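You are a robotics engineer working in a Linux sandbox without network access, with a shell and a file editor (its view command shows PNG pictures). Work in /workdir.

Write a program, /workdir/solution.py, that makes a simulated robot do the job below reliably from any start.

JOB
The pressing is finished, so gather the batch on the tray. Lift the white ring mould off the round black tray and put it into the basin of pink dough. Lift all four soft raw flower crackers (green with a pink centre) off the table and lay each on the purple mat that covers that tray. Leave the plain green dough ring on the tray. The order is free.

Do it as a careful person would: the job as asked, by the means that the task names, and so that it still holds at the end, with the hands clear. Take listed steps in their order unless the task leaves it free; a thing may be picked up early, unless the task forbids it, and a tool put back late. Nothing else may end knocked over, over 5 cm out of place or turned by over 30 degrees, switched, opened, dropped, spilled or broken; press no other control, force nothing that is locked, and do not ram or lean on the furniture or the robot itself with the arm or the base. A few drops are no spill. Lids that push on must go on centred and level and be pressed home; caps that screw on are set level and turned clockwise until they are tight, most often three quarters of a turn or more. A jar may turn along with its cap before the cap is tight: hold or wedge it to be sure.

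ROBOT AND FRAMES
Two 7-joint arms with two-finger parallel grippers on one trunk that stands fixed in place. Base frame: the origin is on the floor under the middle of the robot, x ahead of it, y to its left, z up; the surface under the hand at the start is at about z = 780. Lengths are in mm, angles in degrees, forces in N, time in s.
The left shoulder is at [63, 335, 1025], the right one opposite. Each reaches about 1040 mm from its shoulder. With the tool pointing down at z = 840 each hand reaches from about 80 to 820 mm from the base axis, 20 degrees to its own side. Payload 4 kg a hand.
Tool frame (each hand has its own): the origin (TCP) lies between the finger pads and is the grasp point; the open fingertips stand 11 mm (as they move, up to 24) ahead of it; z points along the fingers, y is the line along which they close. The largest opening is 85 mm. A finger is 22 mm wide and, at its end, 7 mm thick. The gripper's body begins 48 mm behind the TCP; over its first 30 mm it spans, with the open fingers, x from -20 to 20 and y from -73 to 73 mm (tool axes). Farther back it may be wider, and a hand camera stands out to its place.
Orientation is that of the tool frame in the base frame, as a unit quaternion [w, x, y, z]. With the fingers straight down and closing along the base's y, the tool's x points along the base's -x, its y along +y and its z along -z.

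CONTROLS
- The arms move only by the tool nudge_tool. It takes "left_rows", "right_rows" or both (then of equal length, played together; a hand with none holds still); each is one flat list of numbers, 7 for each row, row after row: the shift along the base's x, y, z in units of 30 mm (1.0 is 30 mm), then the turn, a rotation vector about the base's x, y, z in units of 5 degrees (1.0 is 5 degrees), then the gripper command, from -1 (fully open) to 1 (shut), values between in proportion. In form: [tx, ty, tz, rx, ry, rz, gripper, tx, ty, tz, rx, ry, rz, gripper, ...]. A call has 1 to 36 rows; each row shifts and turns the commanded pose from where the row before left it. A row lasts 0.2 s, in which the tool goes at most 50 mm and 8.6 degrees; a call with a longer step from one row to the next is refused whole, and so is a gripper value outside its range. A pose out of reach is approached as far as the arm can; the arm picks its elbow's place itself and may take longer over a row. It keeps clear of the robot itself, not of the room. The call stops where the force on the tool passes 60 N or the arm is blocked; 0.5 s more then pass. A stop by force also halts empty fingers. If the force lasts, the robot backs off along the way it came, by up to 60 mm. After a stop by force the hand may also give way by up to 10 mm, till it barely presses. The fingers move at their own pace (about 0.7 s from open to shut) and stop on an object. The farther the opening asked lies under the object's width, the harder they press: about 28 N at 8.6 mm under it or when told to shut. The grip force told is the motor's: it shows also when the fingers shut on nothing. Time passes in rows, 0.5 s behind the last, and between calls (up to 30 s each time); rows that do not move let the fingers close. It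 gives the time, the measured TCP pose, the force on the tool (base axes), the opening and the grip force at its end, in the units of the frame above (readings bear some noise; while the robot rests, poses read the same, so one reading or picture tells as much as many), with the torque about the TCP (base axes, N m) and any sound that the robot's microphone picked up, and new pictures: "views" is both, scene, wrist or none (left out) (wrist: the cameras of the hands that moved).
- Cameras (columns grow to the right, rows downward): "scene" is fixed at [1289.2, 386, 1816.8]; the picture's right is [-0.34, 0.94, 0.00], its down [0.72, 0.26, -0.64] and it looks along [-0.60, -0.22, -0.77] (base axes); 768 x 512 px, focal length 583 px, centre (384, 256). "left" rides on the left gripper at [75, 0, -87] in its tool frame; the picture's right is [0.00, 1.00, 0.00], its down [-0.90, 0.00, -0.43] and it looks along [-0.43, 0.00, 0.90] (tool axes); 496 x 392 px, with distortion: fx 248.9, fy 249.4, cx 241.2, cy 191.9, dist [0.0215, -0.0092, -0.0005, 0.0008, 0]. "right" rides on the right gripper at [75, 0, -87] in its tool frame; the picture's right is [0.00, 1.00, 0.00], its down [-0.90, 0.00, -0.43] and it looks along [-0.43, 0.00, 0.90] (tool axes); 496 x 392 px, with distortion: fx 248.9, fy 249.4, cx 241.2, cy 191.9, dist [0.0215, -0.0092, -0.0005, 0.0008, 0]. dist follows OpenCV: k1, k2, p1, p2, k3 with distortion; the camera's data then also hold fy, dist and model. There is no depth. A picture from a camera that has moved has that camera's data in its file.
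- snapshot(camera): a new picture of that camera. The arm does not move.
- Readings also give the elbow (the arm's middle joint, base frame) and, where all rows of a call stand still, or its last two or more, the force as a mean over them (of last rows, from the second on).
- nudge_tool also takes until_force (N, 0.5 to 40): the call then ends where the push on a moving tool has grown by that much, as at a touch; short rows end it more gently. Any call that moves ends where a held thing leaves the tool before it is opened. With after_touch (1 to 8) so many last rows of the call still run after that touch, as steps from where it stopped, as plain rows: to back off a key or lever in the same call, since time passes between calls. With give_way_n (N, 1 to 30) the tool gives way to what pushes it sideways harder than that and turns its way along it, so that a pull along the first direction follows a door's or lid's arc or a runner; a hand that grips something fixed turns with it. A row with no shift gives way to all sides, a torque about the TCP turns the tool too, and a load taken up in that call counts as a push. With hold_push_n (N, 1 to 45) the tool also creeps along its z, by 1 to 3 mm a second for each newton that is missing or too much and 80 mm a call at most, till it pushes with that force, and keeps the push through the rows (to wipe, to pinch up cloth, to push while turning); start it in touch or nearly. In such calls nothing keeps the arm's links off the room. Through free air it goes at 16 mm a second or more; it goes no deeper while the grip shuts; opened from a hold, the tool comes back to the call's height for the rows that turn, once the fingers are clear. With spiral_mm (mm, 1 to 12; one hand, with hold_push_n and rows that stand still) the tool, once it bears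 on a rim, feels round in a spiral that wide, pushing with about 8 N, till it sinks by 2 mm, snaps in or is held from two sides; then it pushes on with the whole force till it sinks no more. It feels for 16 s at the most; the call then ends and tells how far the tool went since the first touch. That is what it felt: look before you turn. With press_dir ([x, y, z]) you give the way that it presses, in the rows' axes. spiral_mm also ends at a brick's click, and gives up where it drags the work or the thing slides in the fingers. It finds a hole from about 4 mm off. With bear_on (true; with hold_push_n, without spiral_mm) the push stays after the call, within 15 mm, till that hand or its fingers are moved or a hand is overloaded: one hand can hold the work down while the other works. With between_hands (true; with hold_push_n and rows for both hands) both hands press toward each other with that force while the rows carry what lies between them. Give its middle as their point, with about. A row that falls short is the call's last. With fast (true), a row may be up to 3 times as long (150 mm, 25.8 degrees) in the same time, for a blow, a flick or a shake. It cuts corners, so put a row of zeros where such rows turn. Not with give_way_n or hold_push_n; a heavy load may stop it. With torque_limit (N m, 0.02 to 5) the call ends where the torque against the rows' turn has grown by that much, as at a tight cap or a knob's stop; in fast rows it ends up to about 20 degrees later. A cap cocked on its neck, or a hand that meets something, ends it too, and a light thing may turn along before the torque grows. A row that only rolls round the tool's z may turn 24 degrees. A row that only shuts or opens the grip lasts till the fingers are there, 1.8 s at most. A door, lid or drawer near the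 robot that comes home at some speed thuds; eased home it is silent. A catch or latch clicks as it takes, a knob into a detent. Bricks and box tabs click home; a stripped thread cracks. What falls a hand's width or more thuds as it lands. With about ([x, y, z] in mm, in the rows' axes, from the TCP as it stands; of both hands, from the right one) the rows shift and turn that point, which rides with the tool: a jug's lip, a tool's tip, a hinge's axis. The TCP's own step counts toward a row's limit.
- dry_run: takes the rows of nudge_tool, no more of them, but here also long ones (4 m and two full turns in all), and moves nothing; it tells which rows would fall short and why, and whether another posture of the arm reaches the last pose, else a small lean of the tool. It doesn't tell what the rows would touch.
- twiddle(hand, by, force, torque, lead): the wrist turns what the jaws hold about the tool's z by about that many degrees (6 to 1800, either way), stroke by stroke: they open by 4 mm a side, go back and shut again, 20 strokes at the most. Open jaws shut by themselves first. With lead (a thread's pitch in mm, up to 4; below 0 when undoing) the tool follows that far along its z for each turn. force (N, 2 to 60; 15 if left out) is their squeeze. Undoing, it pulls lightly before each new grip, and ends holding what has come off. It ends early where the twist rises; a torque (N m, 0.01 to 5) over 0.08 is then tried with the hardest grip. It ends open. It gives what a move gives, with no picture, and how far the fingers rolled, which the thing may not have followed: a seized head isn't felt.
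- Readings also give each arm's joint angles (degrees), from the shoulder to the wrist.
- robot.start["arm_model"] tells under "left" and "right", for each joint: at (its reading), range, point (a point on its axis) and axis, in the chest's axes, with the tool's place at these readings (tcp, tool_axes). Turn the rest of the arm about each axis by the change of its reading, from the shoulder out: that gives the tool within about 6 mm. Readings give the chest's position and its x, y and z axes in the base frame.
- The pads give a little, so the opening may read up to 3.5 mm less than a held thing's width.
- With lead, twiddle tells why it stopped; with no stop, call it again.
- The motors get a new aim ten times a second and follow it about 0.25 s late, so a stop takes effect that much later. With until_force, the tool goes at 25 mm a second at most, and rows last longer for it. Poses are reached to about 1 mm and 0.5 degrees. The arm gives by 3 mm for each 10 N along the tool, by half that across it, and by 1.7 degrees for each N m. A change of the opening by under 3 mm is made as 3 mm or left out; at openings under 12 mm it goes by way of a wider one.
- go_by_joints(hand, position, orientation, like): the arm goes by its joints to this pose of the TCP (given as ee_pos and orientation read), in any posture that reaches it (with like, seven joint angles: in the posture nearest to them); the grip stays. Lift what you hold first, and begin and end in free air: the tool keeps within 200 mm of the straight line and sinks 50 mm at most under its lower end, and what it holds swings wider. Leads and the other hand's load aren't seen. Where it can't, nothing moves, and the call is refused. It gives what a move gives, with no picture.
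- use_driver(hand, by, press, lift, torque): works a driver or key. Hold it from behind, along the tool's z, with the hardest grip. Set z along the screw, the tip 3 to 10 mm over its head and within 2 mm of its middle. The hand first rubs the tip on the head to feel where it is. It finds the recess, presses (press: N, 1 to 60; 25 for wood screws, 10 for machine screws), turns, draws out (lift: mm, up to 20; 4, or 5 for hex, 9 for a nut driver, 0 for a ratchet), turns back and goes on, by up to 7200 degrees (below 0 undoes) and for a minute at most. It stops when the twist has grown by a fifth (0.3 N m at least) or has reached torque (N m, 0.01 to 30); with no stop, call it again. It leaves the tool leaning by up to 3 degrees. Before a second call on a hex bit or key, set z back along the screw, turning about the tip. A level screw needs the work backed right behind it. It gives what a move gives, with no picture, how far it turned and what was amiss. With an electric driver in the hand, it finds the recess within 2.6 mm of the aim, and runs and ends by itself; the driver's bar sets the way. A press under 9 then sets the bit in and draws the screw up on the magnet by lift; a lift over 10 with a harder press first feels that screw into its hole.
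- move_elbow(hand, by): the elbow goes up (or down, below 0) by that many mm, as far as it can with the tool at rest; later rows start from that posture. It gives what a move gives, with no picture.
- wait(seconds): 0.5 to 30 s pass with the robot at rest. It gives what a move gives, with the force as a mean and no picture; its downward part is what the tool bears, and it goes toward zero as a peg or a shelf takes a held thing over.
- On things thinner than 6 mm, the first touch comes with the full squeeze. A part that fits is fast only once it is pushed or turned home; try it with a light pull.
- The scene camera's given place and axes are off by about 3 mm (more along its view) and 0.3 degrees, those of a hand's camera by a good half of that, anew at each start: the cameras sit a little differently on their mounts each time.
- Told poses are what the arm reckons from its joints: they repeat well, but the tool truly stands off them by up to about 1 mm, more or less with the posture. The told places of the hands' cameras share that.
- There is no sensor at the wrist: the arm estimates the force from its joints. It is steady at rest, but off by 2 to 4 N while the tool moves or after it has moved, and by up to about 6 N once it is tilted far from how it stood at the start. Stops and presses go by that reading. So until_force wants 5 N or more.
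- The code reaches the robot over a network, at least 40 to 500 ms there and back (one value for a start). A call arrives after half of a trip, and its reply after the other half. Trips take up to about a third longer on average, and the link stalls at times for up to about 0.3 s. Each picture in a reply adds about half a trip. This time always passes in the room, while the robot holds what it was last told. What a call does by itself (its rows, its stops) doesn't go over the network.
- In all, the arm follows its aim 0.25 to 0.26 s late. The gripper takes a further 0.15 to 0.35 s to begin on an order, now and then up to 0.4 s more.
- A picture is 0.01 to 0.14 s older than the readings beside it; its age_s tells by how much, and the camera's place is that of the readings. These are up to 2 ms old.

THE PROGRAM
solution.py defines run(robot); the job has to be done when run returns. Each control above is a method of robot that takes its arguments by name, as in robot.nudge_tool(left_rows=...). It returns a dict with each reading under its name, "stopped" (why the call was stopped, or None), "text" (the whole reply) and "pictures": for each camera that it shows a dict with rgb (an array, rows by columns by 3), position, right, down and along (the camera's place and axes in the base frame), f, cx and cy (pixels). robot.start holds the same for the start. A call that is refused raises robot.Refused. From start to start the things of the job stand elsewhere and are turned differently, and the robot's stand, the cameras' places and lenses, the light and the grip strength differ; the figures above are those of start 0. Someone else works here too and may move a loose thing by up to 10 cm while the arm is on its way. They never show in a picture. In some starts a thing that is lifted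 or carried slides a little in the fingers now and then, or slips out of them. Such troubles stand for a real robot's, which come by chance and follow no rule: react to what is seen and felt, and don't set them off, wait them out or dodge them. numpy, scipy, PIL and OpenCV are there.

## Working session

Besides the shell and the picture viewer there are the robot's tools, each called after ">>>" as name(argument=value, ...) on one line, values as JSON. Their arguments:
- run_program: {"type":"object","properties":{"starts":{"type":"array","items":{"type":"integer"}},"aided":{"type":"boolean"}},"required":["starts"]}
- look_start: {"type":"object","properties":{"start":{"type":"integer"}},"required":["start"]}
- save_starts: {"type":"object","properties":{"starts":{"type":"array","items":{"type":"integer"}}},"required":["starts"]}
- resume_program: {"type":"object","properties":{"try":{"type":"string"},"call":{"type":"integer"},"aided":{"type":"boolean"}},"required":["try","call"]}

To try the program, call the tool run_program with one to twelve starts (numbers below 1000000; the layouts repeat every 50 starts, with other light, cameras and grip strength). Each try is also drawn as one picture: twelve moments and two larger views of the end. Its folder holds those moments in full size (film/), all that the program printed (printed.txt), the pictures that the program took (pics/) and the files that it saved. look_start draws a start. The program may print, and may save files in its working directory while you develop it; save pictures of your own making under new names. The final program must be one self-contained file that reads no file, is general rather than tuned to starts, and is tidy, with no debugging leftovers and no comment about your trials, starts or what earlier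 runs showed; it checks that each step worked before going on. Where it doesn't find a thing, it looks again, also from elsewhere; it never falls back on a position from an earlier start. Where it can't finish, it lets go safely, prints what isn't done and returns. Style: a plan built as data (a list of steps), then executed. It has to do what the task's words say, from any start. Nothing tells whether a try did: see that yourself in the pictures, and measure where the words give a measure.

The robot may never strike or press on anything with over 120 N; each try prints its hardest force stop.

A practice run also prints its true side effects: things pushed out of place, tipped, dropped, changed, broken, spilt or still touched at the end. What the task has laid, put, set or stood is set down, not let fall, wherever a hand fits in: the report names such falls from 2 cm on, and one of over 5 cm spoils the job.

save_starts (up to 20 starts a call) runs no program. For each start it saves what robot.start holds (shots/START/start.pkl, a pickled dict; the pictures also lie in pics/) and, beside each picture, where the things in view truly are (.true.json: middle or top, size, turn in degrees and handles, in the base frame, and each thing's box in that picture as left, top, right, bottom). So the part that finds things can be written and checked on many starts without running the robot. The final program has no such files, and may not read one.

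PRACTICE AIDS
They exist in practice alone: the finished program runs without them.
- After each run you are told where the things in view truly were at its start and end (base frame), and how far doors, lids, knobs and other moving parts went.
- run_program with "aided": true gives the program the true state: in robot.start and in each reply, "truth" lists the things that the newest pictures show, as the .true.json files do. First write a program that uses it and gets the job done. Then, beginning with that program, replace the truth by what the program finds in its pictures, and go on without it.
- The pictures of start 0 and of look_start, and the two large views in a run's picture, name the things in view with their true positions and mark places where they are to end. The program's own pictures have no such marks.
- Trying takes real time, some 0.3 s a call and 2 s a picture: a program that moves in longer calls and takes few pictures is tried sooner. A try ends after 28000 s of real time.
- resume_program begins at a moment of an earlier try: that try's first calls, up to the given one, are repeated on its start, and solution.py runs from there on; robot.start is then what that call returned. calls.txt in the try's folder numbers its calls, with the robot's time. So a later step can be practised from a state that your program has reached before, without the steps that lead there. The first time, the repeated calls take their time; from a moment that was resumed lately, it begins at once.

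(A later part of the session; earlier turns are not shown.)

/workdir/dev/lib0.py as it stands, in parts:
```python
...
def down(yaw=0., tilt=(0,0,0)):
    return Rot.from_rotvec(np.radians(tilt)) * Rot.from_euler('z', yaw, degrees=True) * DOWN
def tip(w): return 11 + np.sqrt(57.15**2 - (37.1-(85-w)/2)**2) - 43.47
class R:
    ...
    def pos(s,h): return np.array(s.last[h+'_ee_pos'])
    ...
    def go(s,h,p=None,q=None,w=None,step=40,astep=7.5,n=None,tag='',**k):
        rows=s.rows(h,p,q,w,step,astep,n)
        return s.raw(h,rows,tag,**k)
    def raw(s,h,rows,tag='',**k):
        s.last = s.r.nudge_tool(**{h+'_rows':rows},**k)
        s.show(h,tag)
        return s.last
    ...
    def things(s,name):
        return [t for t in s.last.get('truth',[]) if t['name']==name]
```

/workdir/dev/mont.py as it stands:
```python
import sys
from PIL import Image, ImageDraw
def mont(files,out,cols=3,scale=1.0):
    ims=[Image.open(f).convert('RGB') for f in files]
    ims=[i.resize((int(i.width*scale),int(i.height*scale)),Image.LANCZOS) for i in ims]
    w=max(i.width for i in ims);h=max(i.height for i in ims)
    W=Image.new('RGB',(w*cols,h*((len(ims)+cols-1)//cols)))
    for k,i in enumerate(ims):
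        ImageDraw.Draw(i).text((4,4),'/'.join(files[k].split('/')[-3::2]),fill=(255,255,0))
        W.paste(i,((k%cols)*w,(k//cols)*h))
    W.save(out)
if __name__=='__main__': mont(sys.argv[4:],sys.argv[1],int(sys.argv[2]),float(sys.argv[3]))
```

View /workdir/v/a.png

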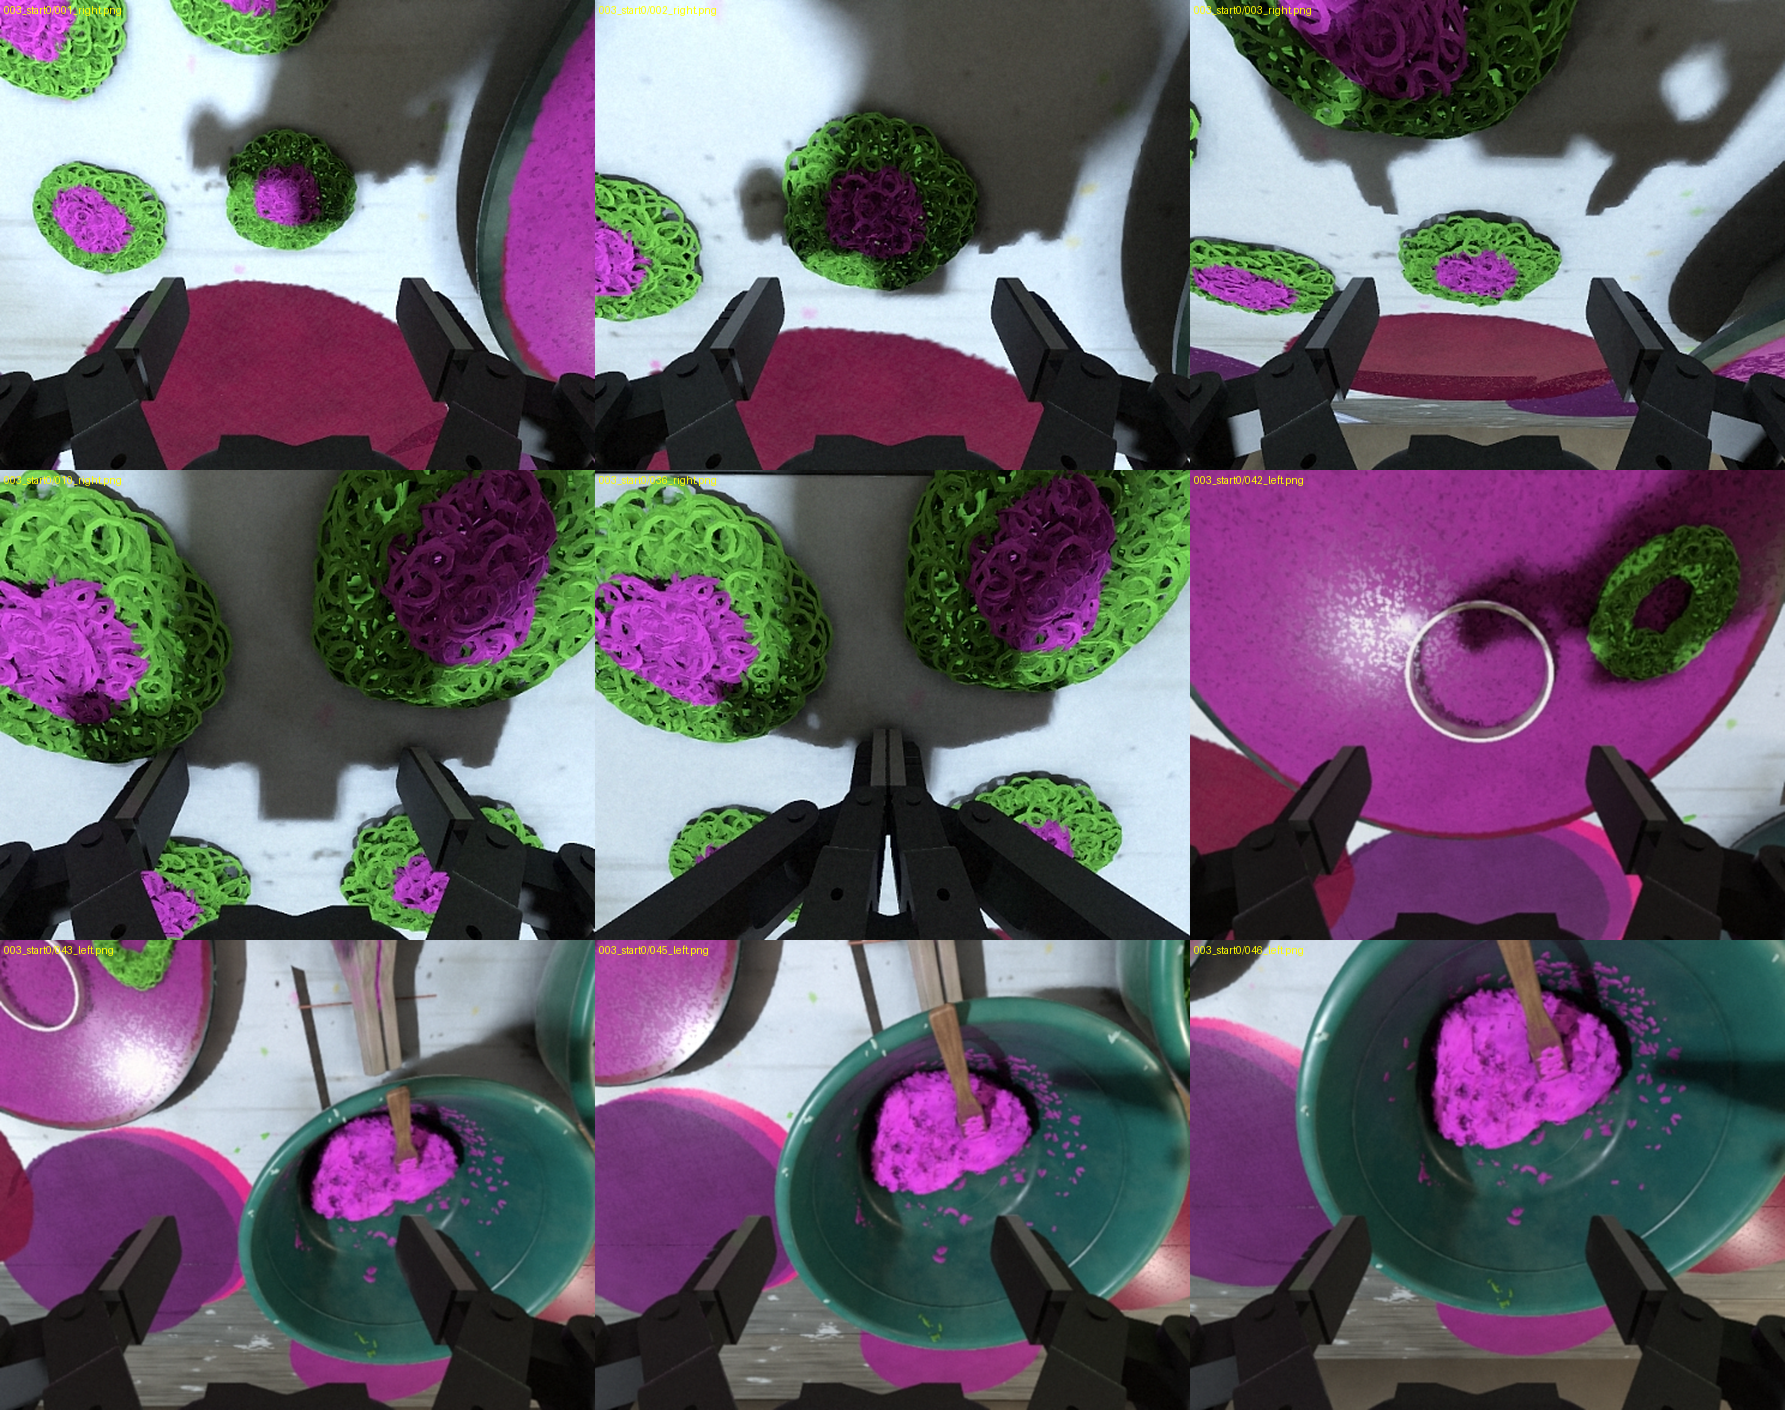

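```bash
cd /workdir; cat > dev/geo.py <<'EOF'
import numpy as np, cv2, json
from PIL import Image
def load(path):
    p=json.load(open(path.replace('.png','.json')))
    p={k:(np.array(v) if isinstance(v,list) else v) for k,v in p.items()}
    p['rgb']=np.array(Image.open(path).convert('RGB')); return p
def project(pic,P):
    d=np.asarray(P,float)-pic['position']
    z=d@pic['along']; z=np.where(z<1,np.nan,z)
    x=d@pic['right']/z; y=d@pic['down']/z
    if 'dist' in pic:
        k1,k2,p1,p2,k3=pic['dist']; r2=x*x+y*y
        k=1+k1*r2+k2*r2**2+k3*r2**3
        x,y=x*k+2*p1*x*y+p2*(r2+2*x*x), y*k+p1*(r2+2*y*y)+2*p2*x*y
        x=np.where(r2>3,np.nan,x)
    return np.stack([pic['cx']+pic['f']*x,pic['cy']+pic.get('fy',pic['f'])*y],-1)
def ortho(pic,c,half,z,res):
    n=int(2*half/res)
    a=(np.arange(n)-(n-1)/2)*res
    X,Y=np.meshgrid(c[0]+a,c[1]+a,indexing='ij')
    uv=np.nan_to_num(project(pic,np.stack([X,Y,np.full_like(X,z)],-1)),nan=-10).astype(np.float32)
    return cv2.remap(pic['rgb'],uv[...,0],uv[...,1],cv2.INTER_LINEAR)
EOF
python3 -c "
import sys; sys.path.insert(0,'dev')
from geo import *
out=[]
for f,c in [('001',(485,-306)),('002',(485,-306)),('001',(500,-449)),('000',(352,-335)),('000',(361,-449)),('000',(485,-306))]:
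    p=load(f'runs/003_start0/pics/{f}_right.png')
    o=ortho(p,c,60,785,0.25)
    r,g,b=[o[...,i].astype(float) for i in range(3)]
    m=((g-np.maximum(r,b))/(g+10)>0.15).astype(np.uint8)
    m=cv2.morphologyEx(m,cv2.MORPH_OPEN,np.ones((5,5)))
    cs,_=cv2.findContours(m,0,1); h=cv2.convexHull(max(cs,key=cv2.contourArea))
    pts=(h[:,0,::-1]-239.5)*.25
    print(f,c,[round(np.ptp(pts@[np.cos(a),np.sin(a)]),1) for a in np.radians(range(0,180,15))],(pts.max(0)+pts.min(0))/2)
    cv2.drawContours(o,[h],0,(255,0,0),1); cv2.circle(o,(240,240),170,(0,0,255),1)
    out.append(o)
Image.fromarray(np.vstack([np.hstack(out[:3]),np.hstack(out[3:])])).save('v/a.png')
"
```

```text
001 (485, -306) [np.float64(90.0), np.float64(91.4), np.float64(90.8), np.float64(91.7), np.float64(94.4), np.float64(94.5), np.float64(93.8), np.float64(96.0), np.float64(95.3), np.float64(92.6), np.float64(91.5), np.float64(89.4)] [-6.125 -1.25 ]
002 (485, -306) [np.float64(90.5), np.float64(91.4), np.float64(91.0), np.float64(91.4), np.float64(94.3), np.float64(95.0), np.float64(93.5), np.float64(95.6), np.float64(94.7), np.float64(92.3), np.float64(91.2), np.float64(88.8)] [-5.875 -1.375]
001 (500, -449) [np.float64(89.8), np.float64(88.4), np.float64(89.4), np.float64(91.7), np.float64(94.1), np.float64(95.3), np.float64(97.0), np.float64(98.2), np.float64(98.4), np.float64(96.9), np.float64(94.0), np.float64(88.7)] [0.25  2.625]
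000 (352, -335) [np.float64(88.8), np.float64(89.1), np.float64(90.2), np.float64(92.1), np.float64(93.0), np.float64(91.9), np.float64(91.0), np.float64(95.9), np.float64(96.5), np.float64(95.6), np.float64(93.1), np.float64(89.6)] [-5.5    7.625]
000 (361, -449) [np.float64(93.2), np.float64(90.6), np.float64(88.4), np.float64(88.4), np.float64(89.5), np.float64(90.7), np.float64(94.2), np.float64(94.4), np.float64(95.2), np.float64(94.2), np.float64(92.6), np.float64(91.9)] [8.  3.5]
000 (485, -306) [np.float64(89.2), np.float64(89.9), np.float64(89.5), np.float64(90.0), np.float64(92.4), np.float64(92.1), np.float64(92.8), np.float64(94.9), np.float64(94.6), np.float64(91.6), np.float64(90.7), np.float64(89.4)] [-8.25 -1.  ]
```

View /workdir/v/a.png

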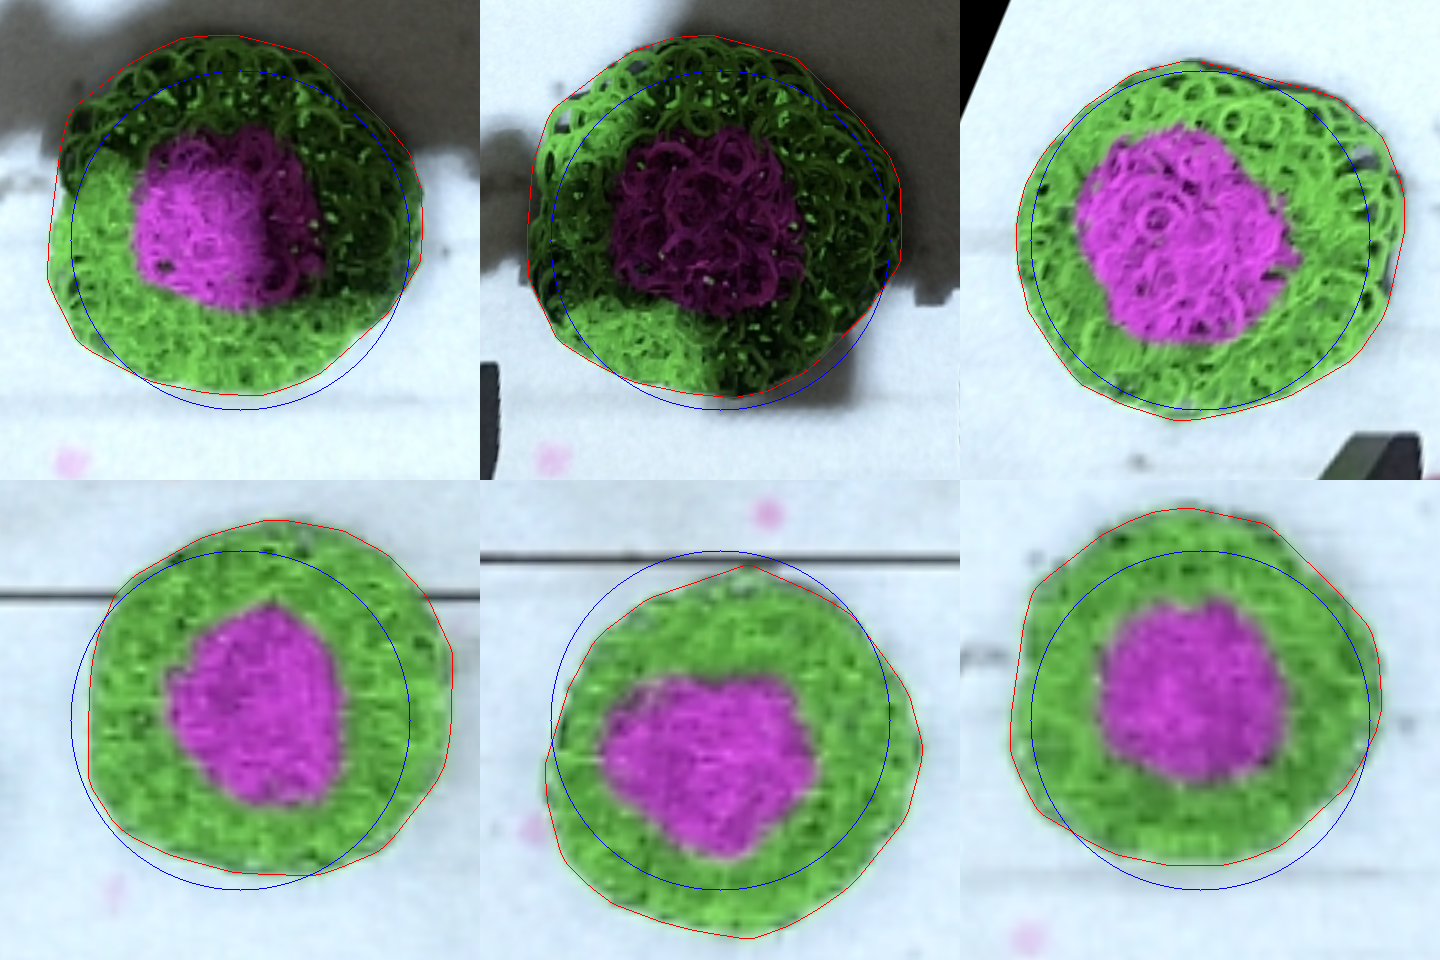

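```bash
cd /workdir; cat > dev/e2.py <<'EOF'
def cr(s):
    for t in s.things('raw flower cracker'):
        if np.hypot(*(np.array(t['centre'][:2])-s.pos('right')[:2]))<70: print('    TRUE',t['centre'],t['corners'],t['top_z'])
def run(robot):
    s=R(robot); h='right'
    c=np.array([479,-307.])
    s.go(h,[*c,850],down(80))
    s.go(h,[*c,810],down(80),views='wrist'); cr(s)
    s.go(h,[*c,788],step=2,until_force=5,views='wrist',tag='touch'); cr(s)
    z0=s.pos(h)[2]-tip(85)
    print('tipz',z0)
    z0=781
    for w in (80,75,70,65,60,50):
        s.go(h,[*c,z0+tip(w)],w=w,n=3,views='wrist',tag='w%d'%w); cr(s)
    s.go(h,[*c,850],step=8,views='both',tag='lift'); cr(s)
    s.go(h,[*c,900],step=10,views='both',tag='lift'); cr(s)
    s.go(h,[*c,z0+tip(50)+2],step=10,views='both',tag='lower'); cr(s)
    s.go(h,w=85,n=4,views='wrist'); cr(s)
    s.go(h,[*c,850],step=8,views='both',tag='lift'); cr(s)
EOF
cat dev/lib0.py dev/e2.py > solution.py
```

```text
(no output)
```

>>> run_program(starts=[0], aided=true)

```text
start 0: the program ran to its end; ended at 34 s after 14 calls; force stops 0; side effects: raw is still touched; picture: runs/004_start0/film.png
truly, at the start (base frame, mm): ring mould middle [484.0, 21.0, 842.0], turned 107.0 degrees; pink dough basin middle [784.0, 450.0, 863.0], turned -90.0 degrees; raw flower cracker middle [352.0, -335.0, 784.0]; round tray top top [449.0, 8.0, 832.0], turned -90.0 degrees; raw flower cracker middle [361.0, -449.0, 784.0]; raw flower cracker middle [485.0, -306.0, 785.0]; raw flower cracker middle [500.0, -449.0, 784.0]; net mat middle [439.0, 2.0, 835.0], its own corners [[301.0, 143.0, 835.0], [301.0, -135.0, 835.0], [561.0, -152.0, 835.0], [578.0, 141.0, 835.0]], 100% lying open; net mat middle [448.0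, 8.0, 834.0], its own corners [[318.0, 157.0, 834.0], [296.0, -124.0, 834.0], [578.0, -142.0, 834.0], [583.0, 154.0, 834.0]], 100% lying open; net mat middle [453.0, 12.0, 833.0], its own corners [[311.0, 158.0, 833.0], [320.0, -144.0, 833.0], [595.0, -134.0, 833.0], [585.0, 166.0, 833.0]], 100% lying open; green dough ring middle [436.0, 141.0, 839.0]; round footed tray middle [449.0, 8.0, 806.0], turned -90.0 degrees
truly, at the end (base frame, mm): ring mould middle [484.0, 21.0, 842.0], turned 107.0 degrees; pink dough basin middle [784.0, 450.0, 863.0], turned -90.0 degrees; raw flower cracker middle [352.0, -335.0, 784.0]; round tray top top [449.0, 8.0, 832.0], turned -90.0 degrees; raw flower cracker middle [361.0, -449.0, 784.0]; raw flower cracker middle [510.0, -304.0, 812.0]; raw flower cracker middle [500.0, -449.0, 784.0]; net mat middle [755.0, -340.0, 781.0], its own corners [[631.0, -175.0, 781.0], [619.0, -492.0, 781.0], [908.0, -476.0, 781.0], [891.0, -188.0, 784.0]], 100% lying open; net mat middle [439.0, 2.0, 835.0], its own corners [[301.0, 143.0, 835.0], [301.0, -135.0, 835.0], [561.0, -152.0, 835.0], [578.0, 141.0, 835.0]], 100% lying open; net mat middle [448.0, 8.0, 834.0], its own corners [[318.0, 157.0, 834.0], [296.0, -124.0, 834.0], [578.0, -142.0, 834.0], [583.0, 154.0, 834.0]], 100% lying open; round footed tray middle [449.0, 8.0, 806.0], turned -90.0 degrees; net mat middle [453.0, 12.0, 833.0], its own corners [[311.0, 158.0, 833.0], [320.0, -144.0, 833.0], [595.0, -134.0, 833.0], [585.0, 166.0, 833.0]], 100% lying open; green dough ring middle [436.0, 141.0, 839.0]
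 792.0
w75 t 11.9 pos [478.2, -306.9, 795.4] q [-0.002, -0.642, 0.767, -0.002] F [2.5, 1.4, 0.4] w 75.2 gf 0.4 stop None
    TRUE [484.0, -306.0, 785.0] [[517.0, -301.0, 782.0], [479.0, -270.0, 784.0], [440.0, -309.0, 784.0], [478.0, -350.0, 784.0]] 792.0
w70 t 13.9 pos [479.2, -307.3, 797.7] q [-0.002, -0.642, 0.767, -0.002] F [0.9, 1.0, 0.9] w 69.5 gf 0.1 stop None
    TRUE [483.0, -306.0, 785.0] [[513.0, -287.0, 785.0], [478.0, -269.0, 784.0], [446.0, -331.0, 784.0], [501.0, -342.0, 786.0]] 792.0
w65 t 16.0 pos [479.4, -307.2, 799.0] q [-0.002, -0.642, 0.767, -0.002] F [0.7, 0.9, 1.5] w 64.9 gf 0.4 stop None
    TRUE [483.0, -306.0, 785.0] [[511.0, -287.0, 785.0], [477.0, -268.0, 784.0], [447.0, -332.0, 785.0], [501.0, -342.0, 786.0]] 792.0
w60 t 18.1 pos [479.1, -306.5, 800.1] q [-0.002, -0.642, 0.767, -0.002] F [0.6, 1.0, 0.6] w 60.1 gf 0.1 stop None
    TRUE [482.0, -305.0, 785.0] [[507.0, -280.0, 783.0], [456.0, -279.0, 786.0], [447.0, -332.0, 785.0], [501.0, -341.0, 786.0]] 792.0
w50 t 20.2 pos [479.4, -307.6, 802.5] q [-0.002, -0.642, 0.767, -0.002] F [1.4, 0.0, -0.4] w 50.4 gf 0.6 stop None
    TRUE [482.0, -306.0, 786.0] [[500.0, -271.0, 786.0], [476.0, -267.0, 787.0], [449.0, -334.0, 785.0], [501.0, -343.0, 787.0]] 793.0
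lift t 22.5 pos [478.2, -306.4, 849.8] q [-0.002, -0.642, 0.767, -0.002] F [0.9, 2.4, 0.9] w 50.4 gf 1.0 stop None
    TRUE [481.0, -305.0, 833.0] [[498.0, -269.0, 833.0], [475.0, -265.0, 834.0], [448.0, -333.0, 832.0], [500.0, -342.0, 834.0]] 840.0
lift t 25.1 pos [479.2, -307.4, 900.5] q [-0.002, -0.642, 0.767, -0.002] F [1.1, 2.2, 1.9] w 50.4 gf 0.9 stop None
    TRUE [482.0, -306.0, 883.0] [[499.0, -270.0, 883.0], [475.0, -266.0, 885.0], [448.0, -334.0, 883.0], [500.0, -343.0, 885.0]] 890.0
lower t 28.4 pos [478.6, -307.6, 804.1] q [-0.003, -0.642, 0.767, -0.002] F [0.1, 1.4, 2.3] w 50.4 gf 0.7 stop None
    TRUE [481.0, -306.0, 786.0] [[499.0, -270.0, 787.0], [475.0, -266.0, 788.0], [448.0, -334.0, 786.0], [500.0, -344.0, 789.0]] 793.0
 t 31.1 pos [478.6, -307.6, 804.3] q [-0.003, -0.642, 0.767, -0.002] F [0.2, 1.5, 2.4] w 85.3 gf 0.1 stop None
    TRUE [495.0, -310.0, 790.0] [[517.0, -283.0, 792.0], [487.0, -271.0, 788.0], [462.0, -338.0, 781.0], [515.0, -346.0, 794.0]] 798.0
lift t 33.5 pos [479.4, -306.2, 849.9] q [-0.001, -0.642, 0.767, -0.002] F [1.3, 1.7, 1.3] w 85.3 gf 0.0 stop None
    TRUE [510.0, -304.0, 812.0] [[540.0, -281.0, 823.0], [532.0, -274.0, 800.0], [480.0, -326.0, 801.0], [481.0, -339.0, 814.0]] 840.0
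```

```bash
cd /workdir; cut -c1-200 runs/004_start0/printed.txt | head -10; python3 dev/mont.py v/a.png 4 1 $(ls runs/004_start0/pics/*_right.png | grep -v 000_ | sort)
```

```text
 t 3.1 pos [479.0, -307.8, 848.9] q [0.001, -0.642, 0.767, 0.002] F [1.2, 0.7, 1.4] w 85.3 gf 0.1 stop None
 t 4.3 pos [478.9, -306.7, 810.7] q [-0.001, -0.641, 0.767, -0.002] F [0.7, 1.0, 1.3] w 85.3 gf 0.0 stop None
    TRUE [485.0, -306.0, 785.0] [[520.0, -301.0, 781.0], [480.0, -270.0, 784.0], [440.0, -308.0, 784.0], [479.0, -350.0, 784.0]] 792.0
touch t 8.1 pos [479.5, -306.9, 790.9] q [-0.002, -0.642, 0.767, -0.002] F [0.6, 0.3, 1.4] w 85.3 gf 0.1 stop stopped in row 12 (right hand): the force on the tool changed by as much as was asked; the
    TRUE [485.0, -306.0, 785.0] [[520.0, -301.0, 781.0], [480.0, -270.0, 784.0], [440.0, -308.0, 784.0], [479.0, -350.0, 784.0]] 792.0
tipz 779.8991764513254
w80 t 9.8 pos [479.3, -306.3, 793.8] q [-0.002, -0.642, 0.767, -0.002] F [1.3, 0.8, 0.4] w 80.4 gf 0.2 stop None
    TRUE [485.0, -306.0, 785.0] [[520.0, -301.0, 782.0], [480.0, -270.0, 784.0], [440.0, -308.0, 784.0], [479.0, -350.0, 784.0]] 792.0
w75 t 11.9 pos [478.2, -306.9, 795.4] q [-0.002, -0.642, 0.767, -0.002] F [2.5, 1.4, 0.4] w 75.2 gf 0.4 stop None
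    TRUE [484.0, -306.0, 785.0] [[517.0, -301.0, 782.0], [479.0, -270.0, 784.0], [440.0, -309.0, 784.0], [478.0, -350.0, 784.0]] 792.0
```

View /workdir/v/a.png

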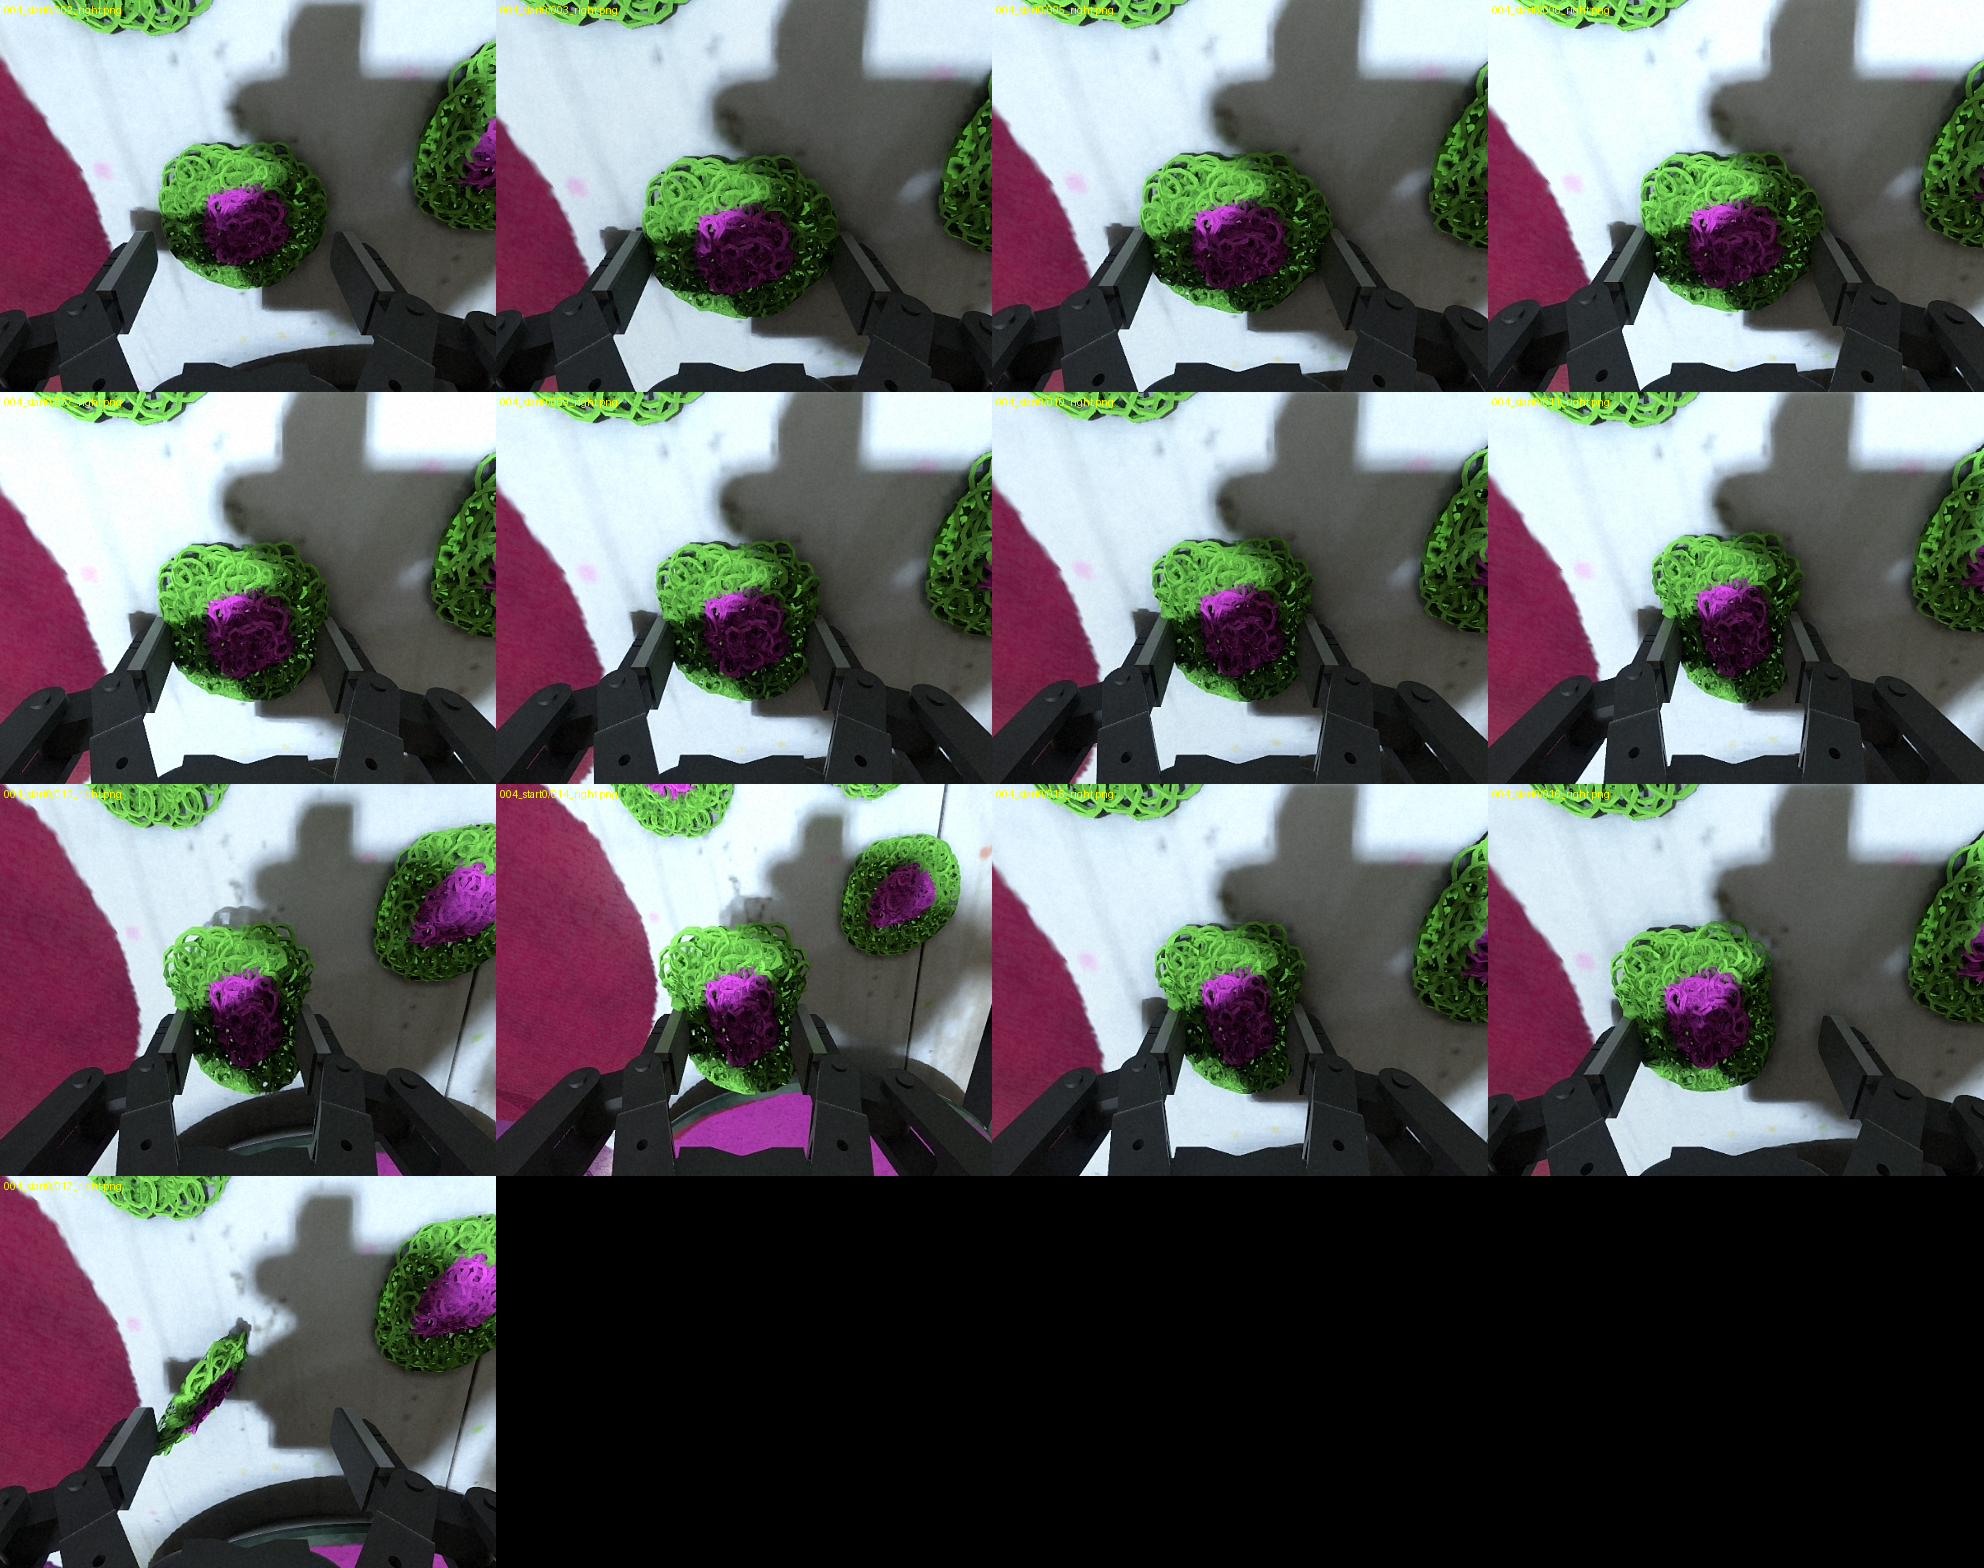

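```bash
cd /workdir; cat > dev/e3.py <<'EOF'
def cr(s):
    for t in s.things('raw flower cracker'):
        if np.hypot(*(np.array(t['centre'][:2])-s.pos('right')[:2]))<70: print('    TRUE',t['centre'],t['corners'],t['top_z'])
def g(w): return 1-2*w/85
def ramp(w0,w1,n):
    ws=np.linspace(w0,w1,n+1); rows=[]
    for a,b in zip(ws,ws[1:]): rows+=[0,0,float(tip(b)-tip(a))/30,0,0,0,float(g(b))]
    return rows
def run(robot):
    s=R(robot); h='right'
    for c,yaw,w in [((479,-307),80,62),((500,-446),90,68),((347,-328),90,65),((369,-445),125,58)]:
        print('=====',c,w)
        s.go(h,[*c,850],down(yaw))
        s.go(h,[*c,810],down(yaw),views='wrist'); cr(s)
        s.go(h,[*c,788],step=2,until_force=5,tag='touch')
        s.go(h,[*c,781+11.5],n=2)
        s.raw(h,ramp(85,w,6),views='wrist',tag='shut'); s.w[h]=w; cr(s)
        s.go(h,[*c,880],step=10,tag='lift')
        s.raw(h,[1,0,0,0,0,0,g(w)]*2+[-1,0,0,0,0,0,g(w)]*2,views='wrist',tag='shake'); cr(s)
        s.go(h,[*c,782+tip(w)],step=10,tag='lower')
        s.raw(h,ramp(w,85,7),views='wrist',tag='open'); s.w[h]=85; cr(s)
        s.go(h,[*c,812],step=5,views='wrist',tag='lift'); cr(s)
        s.go(h,[*c,860],step=10)
EOF
cat dev/lib0.py dev/e3.py > solution.py
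```

```text
(no output)
```

>>> run_program(starts=[0], aided=true)

```text
start 0: the program ran to its end; ended at 101 s after 44 calls; force stops 0; side effects: none; picture: runs/005_start0/film.png
truly, at the start (base frame, mm): ring mould middle [484.0, 21.0, 842.0], turned 107.0 degrees; pink dough basin middle [784.0, 450.0, 863.0], turned -90.0 degrees; raw flower cracker middle [352.0, -335.0, 784.0]; round tray top top [449.0, 8.0, 832.0], turned -90.0 degrees; raw flower cracker middle [361.0, -449.0, 784.0]; raw flower cracker middle [485.0, -306.0, 785.0]; raw flower cracker middle [500.0, -449.0, 784.0]; net mat middle [439.0, 2.0, 835.0], its own corners [[301.0, 143.0, 835.0], [301.0, -135.0, 835.0], [561.0, -152.0, 835.0], [578.0, 141.0, 835.0]], 100% lying open; net mat middle [448.0, 8.0, 834.0], its own corners [[318.0, 157.0, 834.0], [296.0, -124.0, 834.0], [578.0, -142.0, 834.0], [583.0, 154.0, 834.0]], 100% lying open; net mat middle [453.0, 12.0, 833.0], its own corners [[311.0, 158.0, 833.0], [320.0, -144.0, 833.0], [595.0, -134.0, 833.0], [585.0, 166.0, 833.0]], 100% lying open; green dough ring middle [436.0, 141.0, 839.0]; round footed tray middle [449.0, 8.0, 806.0], turned -90.0 degrees
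truly, at the end (base frame, mm): ring mould middle [484.0, 21.0, 842.0], turned 107.0 degrees; pink dough basin middle [784.0, 450.0, 863.0], turned -90.0 degrees; raw flower cracker middle [344.0, -283.0, 784.0]; round tray top top [449.0, 8.0, 832.0], turned -90.0 degrees; raw flower cracker middle [396.0, -424.0, 784.0]; raw flower cracker middle [482.0, -304.0, 785.0]; raw flower cracker middle [558.0, -443.0, 785.0]; net mat middle [439.0, 2.0, 835.0], its own corners [[301.0, 143.0, 835.0], [301.0, -135.0, 835.0], [561.0, -152.0, 835.0], [578.0, 141.0, 835.0]], 100% lying open; net mat middle [448.0, 8.0, 834.0], its own corners [[318.0, 157.0, 834.0], [296.0, -124.0, 834.0], [578.0, -142.0, 834.0], [583.0, 154.0, 834.0]], 100% lying open; net mat middle [453.0, 12.0, 833.0], its own corners [[311.0, 158.0, 833.0], [320.0, -144.0, 833.0], [595.0, -134.0, 833.0], [585.0, 166.0, 833.0]], 100% lying open; green dough ring middle [436.0, 141.0, 839.0]; round footed tray middle [449.0, 8.0, 806.0], turned -90.0 degrees; net mat middle [755.0, -340.0, 781.0], its own corners [[631.0, -175.0, 781.0], [619.0, -492.0, 781.0], [908.0, -476.0, 781.0], [891.0, -188.0, 784.0]], 100% lying open
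[0.0, 0.708, -0.707, -0.004] F [0.3, 0.2, 1.0] w 85.3 gf 0.1 stop None
    TRUE [344.0, -283.0, 784.0] [[369.0, -247.0, 781.0], [328.0, -247.0, 785.0], [306.0, -299.0, 784.0], [364.0, -318.0, 784.0]] 793.0
 t 75.6 pos [346.3, -327.9, 860.3] q [-0.001, 0.708, -0.707, -0.004] F [1.2, 1.5, 1.3] w 85.3 gf 0.2 stop None
===== (369, -445) 58
 t 77.6 pos [369.3, -445.3, 850.3] q [0.001, 0.887, -0.462, -0.003] F [1.6, 0.6, 0.7] w 85.3 gf 0.0 stop None
 t 78.9 pos [368.7, -444.5, 809.5] q [0.0, 0.887, -0.462, 0.0] F [0.1, 0.8, 0.5] w 85.3 gf 0.1 stop None
    TRUE [361.0, -449.0, 784.0] [[403.0, -430.0, 785.0], [359.0, -411.0, 784.0], [330.0, -452.0, 784.0], [382.0, -491.0, 784.0]] 793.0
touch t 82.4 pos [369.0, -445.2, 791.1] q [0.0, 0.887, -0.462, 0.0] F [0.2, 0.7, 2.7] w 85.3 gf 0.1 stop stopped in row 11 (right hand): the force on the tool changed by as much as was asked; the commanded pose now lies on the row's line, as far along as the tool got
 t 83.8 pos [368.8, -444.0, 792.2] q [-0.001, 0.887, -0.462, 0.001] F [0.0, 1.1, 1.0] w 85.3 gf 0.0 stop None
shut t 85.9 pos [368.8, -444.7, 800.8] q [0.002, 0.886, -0.463, 0.001] F [0.1, -0.5, 2.6] w 58.0 gf 2.0 stop None
    TRUE [365.0, -447.0, 785.0] [[411.0, -464.0, 784.0], [381.0, -412.0, 785.0], [332.0, -440.0, 781.0], [387.0, -492.0, 784.0]] 794.0
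lift t 88.6 pos [368.7, -444.7, 880.0] q [0.001, 0.886, -0.463, 0.002] F [1.2, 1.1, 1.2] w 57.5 gf 0.7 stop None
shake t 89.7 pos [392.4, -444.6, 880.5] q [0.002, 0.886, -0.464, 0.001] F [-0.4, 0.7, 1.9] w 57.5 gf 0.1 stop stopped in row 1 (right hand): the held thing left the tool; the commanded pose is now the measured one
    TRUE [397.0, -424.0, 785.0] [[445.0, -433.0, 784.0], [409.0, -386.0, 786.0], [364.0, -421.0, 782.0], [425.0, -464.0, 784.0]] 793.0
lower t 92.6 pos [371.4, -445.2, 806.3] q [-0.004, 0.886, -0.463, 0.008] F [2.6, 2.3, 13.9] w 59.2 gf 3.1 stop None
open t 96.5 pos [370.9, -444.4, 794.4] q [0.002, 0.886, -0.464, 0.004] F [2.0, 0.5, 5.9] w 84.0 gf 2.9 stop None
    TRUE [396.0, -424.0, 784.0] [[447.0, -432.0, 785.0], [388.0, -386.0, 783.0], [362.0, -420.0, 780.0], [426.0, -464.0, 783.0]] 791.0
lift t 98.9 pos [367.1, -445.0, 810.1] q [0.003, 0.886, -0.464, 0.002] F [1.7, 0.6, 0.8] w 85.3 gf 0.1 stop None
    TRUE [396.0, -424.0, 784.0] [[446.0, -432.0, 784.0], [388.0, -386.0, 784.0], [363.0, -420.0, 780.0], [426.0, -464.0, 783.0]] 791.0
 t 101.1 pos [368.8, -445.2, 860.4] q [0.003, 0.886, -0.463, 0.002] F [0.8, -0.6, 1.4] w 85.3 gf 0.0 stop None
```

```bash
cd /workdir; sed -E 's/q \[[^]]*\] //' runs/005_start0/printed.txt | cut -c1-170 | head -48; python3 dev/mont.py v/a.png 5 0.8 $(ls runs/005_start0/pics/*_right.png | grep -v 000_ | sort)
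```

```text
===== (479, -307) 62
 t 3.0 pos [479.2, -307.8, 849.0] F [1.2, -0.1, 0.7] w 85.3 gf 0.1 stop None
 t 4.1 pos [479.0, -306.8, 810.7] F [0.0, 2.1, 1.5] w 85.3 gf 0.0 stop None
    TRUE [485.0, -306.0, 785.0] [[520.0, -301.0, 781.0], [480.0, -270.0, 784.0], [440.0, -308.0, 784.0], [479.0, -350.0, 784.0]] 792.0
touch t 7.8 pos [479.7, -307.1, 790.9] F [1.4, 0.8, 1.5] w 85.3 gf 0.4 stop stopped in row 12 (right hand): the force on the tool changed by as much as was asked; the com
 t 9.2 pos [479.1, -305.9, 791.9] F [1.5, 0.6, 0.7] w 85.3 gf 0.1 stop None
shut t 11.3 pos [478.9, -306.1, 799.6] F [0.4, 1.3, 0.8] w 61.9 gf 0.9 stop None
    TRUE [482.0, -306.0, 785.0] [[510.0, -286.0, 784.0], [476.0, -268.0, 784.0], [446.0, -332.0, 783.0], [501.0, -342.0, 785.0]] 793.0
lift t 14.2 pos [478.1, -307.2, 880.9] F [0.8, 1.0, 0.8] w 61.5 gf 0.6 stop None
shake t 15.9 pos [478.2, -307.6, 879.8] F [2.3, 0.8, 0.3] w 61.5 gf 0.3 stop None
    TRUE [481.0, -305.0, 857.0] [[507.0, -281.0, 859.0], [475.0, -269.0, 864.0], [446.0, -331.0, 850.0], [498.0, -341.0, 857.0]] 870.0
lower t 18.7 pos [478.9, -306.7, 800.9] F [1.1, 0.8, 2.9] w 61.9 gf 1.4 stop None
open t 21.0 pos [479.0, -307.0, 793.3] F [1.4, 1.1, 1.5] w 85.3 gf 0.1 stop None
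    TRUE [482.0, -304.0, 785.0] [[512.0, -285.0, 784.0], [476.0, -267.0, 784.0], [446.0, -331.0, 784.0], [501.0, -340.0, 786.0]] 792.0
lift t 22.9 pos [479.4, -306.4, 811.7] F [0.4, 1.3, 0.8] w 85.3 gf 0.1 stop None
    TRUE [482.0, -304.0, 785.0] [[512.0, -285.0, 784.0], [476.0, -267.0, 784.0], [446.0, -331.0, 784.0], [478.0, -349.0, 784.0]] 792.0
 t 25.0 pos [478.9, -306.7, 860.3] F [2.1, 2.4, 1.4] w 85.3 gf 0.2 stop None
===== (500, -446) 68
 t 26.7 pos [500.2, -446.1, 850.2] F [0.2, 0.4, 0.5] w 85.3 gf 0.0 stop None
 t 28.0 pos [499.5, -446.1, 809.5] F [2.4, 0.8, 2.1] w 85.3 gf 0.1 stop None
    TRUE [500.0, -449.0, 784.0] [[531.0, -480.0, 784.0], [527.0, -420.0, 784.0], [464.0, -430.0, 781.0], [472.0, -482.0, 784.0]] 793.0
touch t 31.6 pos [500.0, -446.1, 790.8] F [1.4, 0.5, 3.2] w 85.3 gf 0.7 stop stopped in row 11 (right hand): the force on the tool changed by as much as was asked; the co
 t 32.9 pos [499.5, -445.7, 792.1] F [1.3, 1.4, 2.0] w 85.3 gf 0.0 stop None
shut t 35.5 pos [500.1, -445.4, 798.4] F [0.1, 0.7, 1.5] w 68.5 gf 1.6 stop None
    TRUE [500.0, -450.0, 784.0] [[530.0, -480.0, 784.0], [532.0, -425.0, 781.0], [467.0, -428.0, 781.0], [473.0, -483.0, 783.0]] 793.0
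lift t 38.4 pos [499.6, -446.6, 880.9] F [0.7, 0.3, 1.4] w 67.6 gf 0.1 stop None
shake t 40.1 pos [499.3, -445.5, 880.7] F [1.2, 0.5, 1.7] w 67.6 gf 0.1 stop None
    TRUE [557.0, -443.0, 785.0] [[599.0, -454.0, 786.0], [574.0, -405.0, 785.0], [517.0, -442.0, 781.0], [549.0, -485.0, 784.0]] 793.0
lower t 43.2 pos [503.1, -447.7, 801.6] F [1.2, 0.9, 8.9] w 69.3 gf 2.0 stop None
open t 46.8 pos [501.9, -448.0, 794.4] F [0.4, 1.2, 5.6] w 84.8 gf 1.4 stop None
    TRUE [558.0, -443.0, 785.0] [[600.0, -454.0, 786.0], [575.0, -405.0, 784.0], [515.0, -442.0, 781.0], [550.0, -486.0, 785.0]] 793.0
lift t 48.7 pos [499.1, -445.3, 810.4] F [0.6, 0.7, 1.5] w 82.7 gf 0.1 stop None
    TRUE [558.0, -443.0, 785.0] [[600.0, -454.0, 786.0], [575.0, -405.0, 784.0], [516.0, -442.0, 781.0], [550.0, -485.0, 785.0]] 793.0
 t 50.8 pos [499.6, -446.0, 860.0] F [-0.4, 1.4, -0.3] w 82.7 gf 0.1 stop None
===== (347, -328) 65
 t 52.7 pos [346.8, -327.7, 849.6] F [1.6, 0.8, 1.7] w 82.7 gf 0.1 stop None
 t 53.8 pos [346.9, -328.7, 809.9] F [2.3, 0.2, 1.5] w 82.7 gf 0.1 stop None
    TRUE [352.0, -335.0, 784.0] [[382.0, -355.0, 781.0], [375.0, -297.0, 781.0], [313.0, -319.0, 785.0], [321.0, -360.0, 782.0]] 792.0
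touch t 57.2 pos [347.6, -327.6, 792.1] F [0.8, 1.8, 2.6] w 83.2 gf 0.4 stop stopped in row 11 (right hand): the force on the tool changed by as much as was asked; the co
 t 58.5 pos [346.9, -327.9, 792.3] F [2.0, 1.2, 1.3] w 83.2 gf 0.2 stop None
shut t 61.5 pos [346.8, -328.3, 798.7] F [-0.4, 1.6, 1.1] w 65.5 gf 0.4 stop None
    TRUE [348.0, -335.0, 785.0] [[372.0, -368.0, 783.0], [368.0, -296.0, 781.0], [329.0, -301.0, 787.0], [313.0, -356.0, 783.0]] 795.0
lift t 64.4 pos [346.4, -327.5, 880.1] F [0.2, 1.5, 1.5] w 65.5 gf 0.1 stop None
shake t 66.1 pos [346.4, -327.1, 880.1] F [0.3, 0.6, 1.5] w 65.5 gf 0.2 stop None
    TRUE [344.0, -283.0, 784.0] [[369.0, -247.0, 781.0], [309.0, -262.0, 785.0], [306.0, -299.0, 784.0], [364.0, -318.0, 784.0]] 793.0
lower t 69.0 pos [347.5, -328.9, 799.4] F [0.6, 0.6, 1.4] w 65.5 gf 0.2 stop None
open t 71.5 pos [348.0, -328.8, 793.5] F [2.2, 1.8, 2.2] w 85.3 gf 0.0 stop None
    TRUE [344.0, -283.0, 784.0] [[369.0, -247.0, 781.0], [328.0, -247.0, 785.0], [306.0, -299.0, 784.0], [364.0, -318.0, 784.0]] 793.0
```

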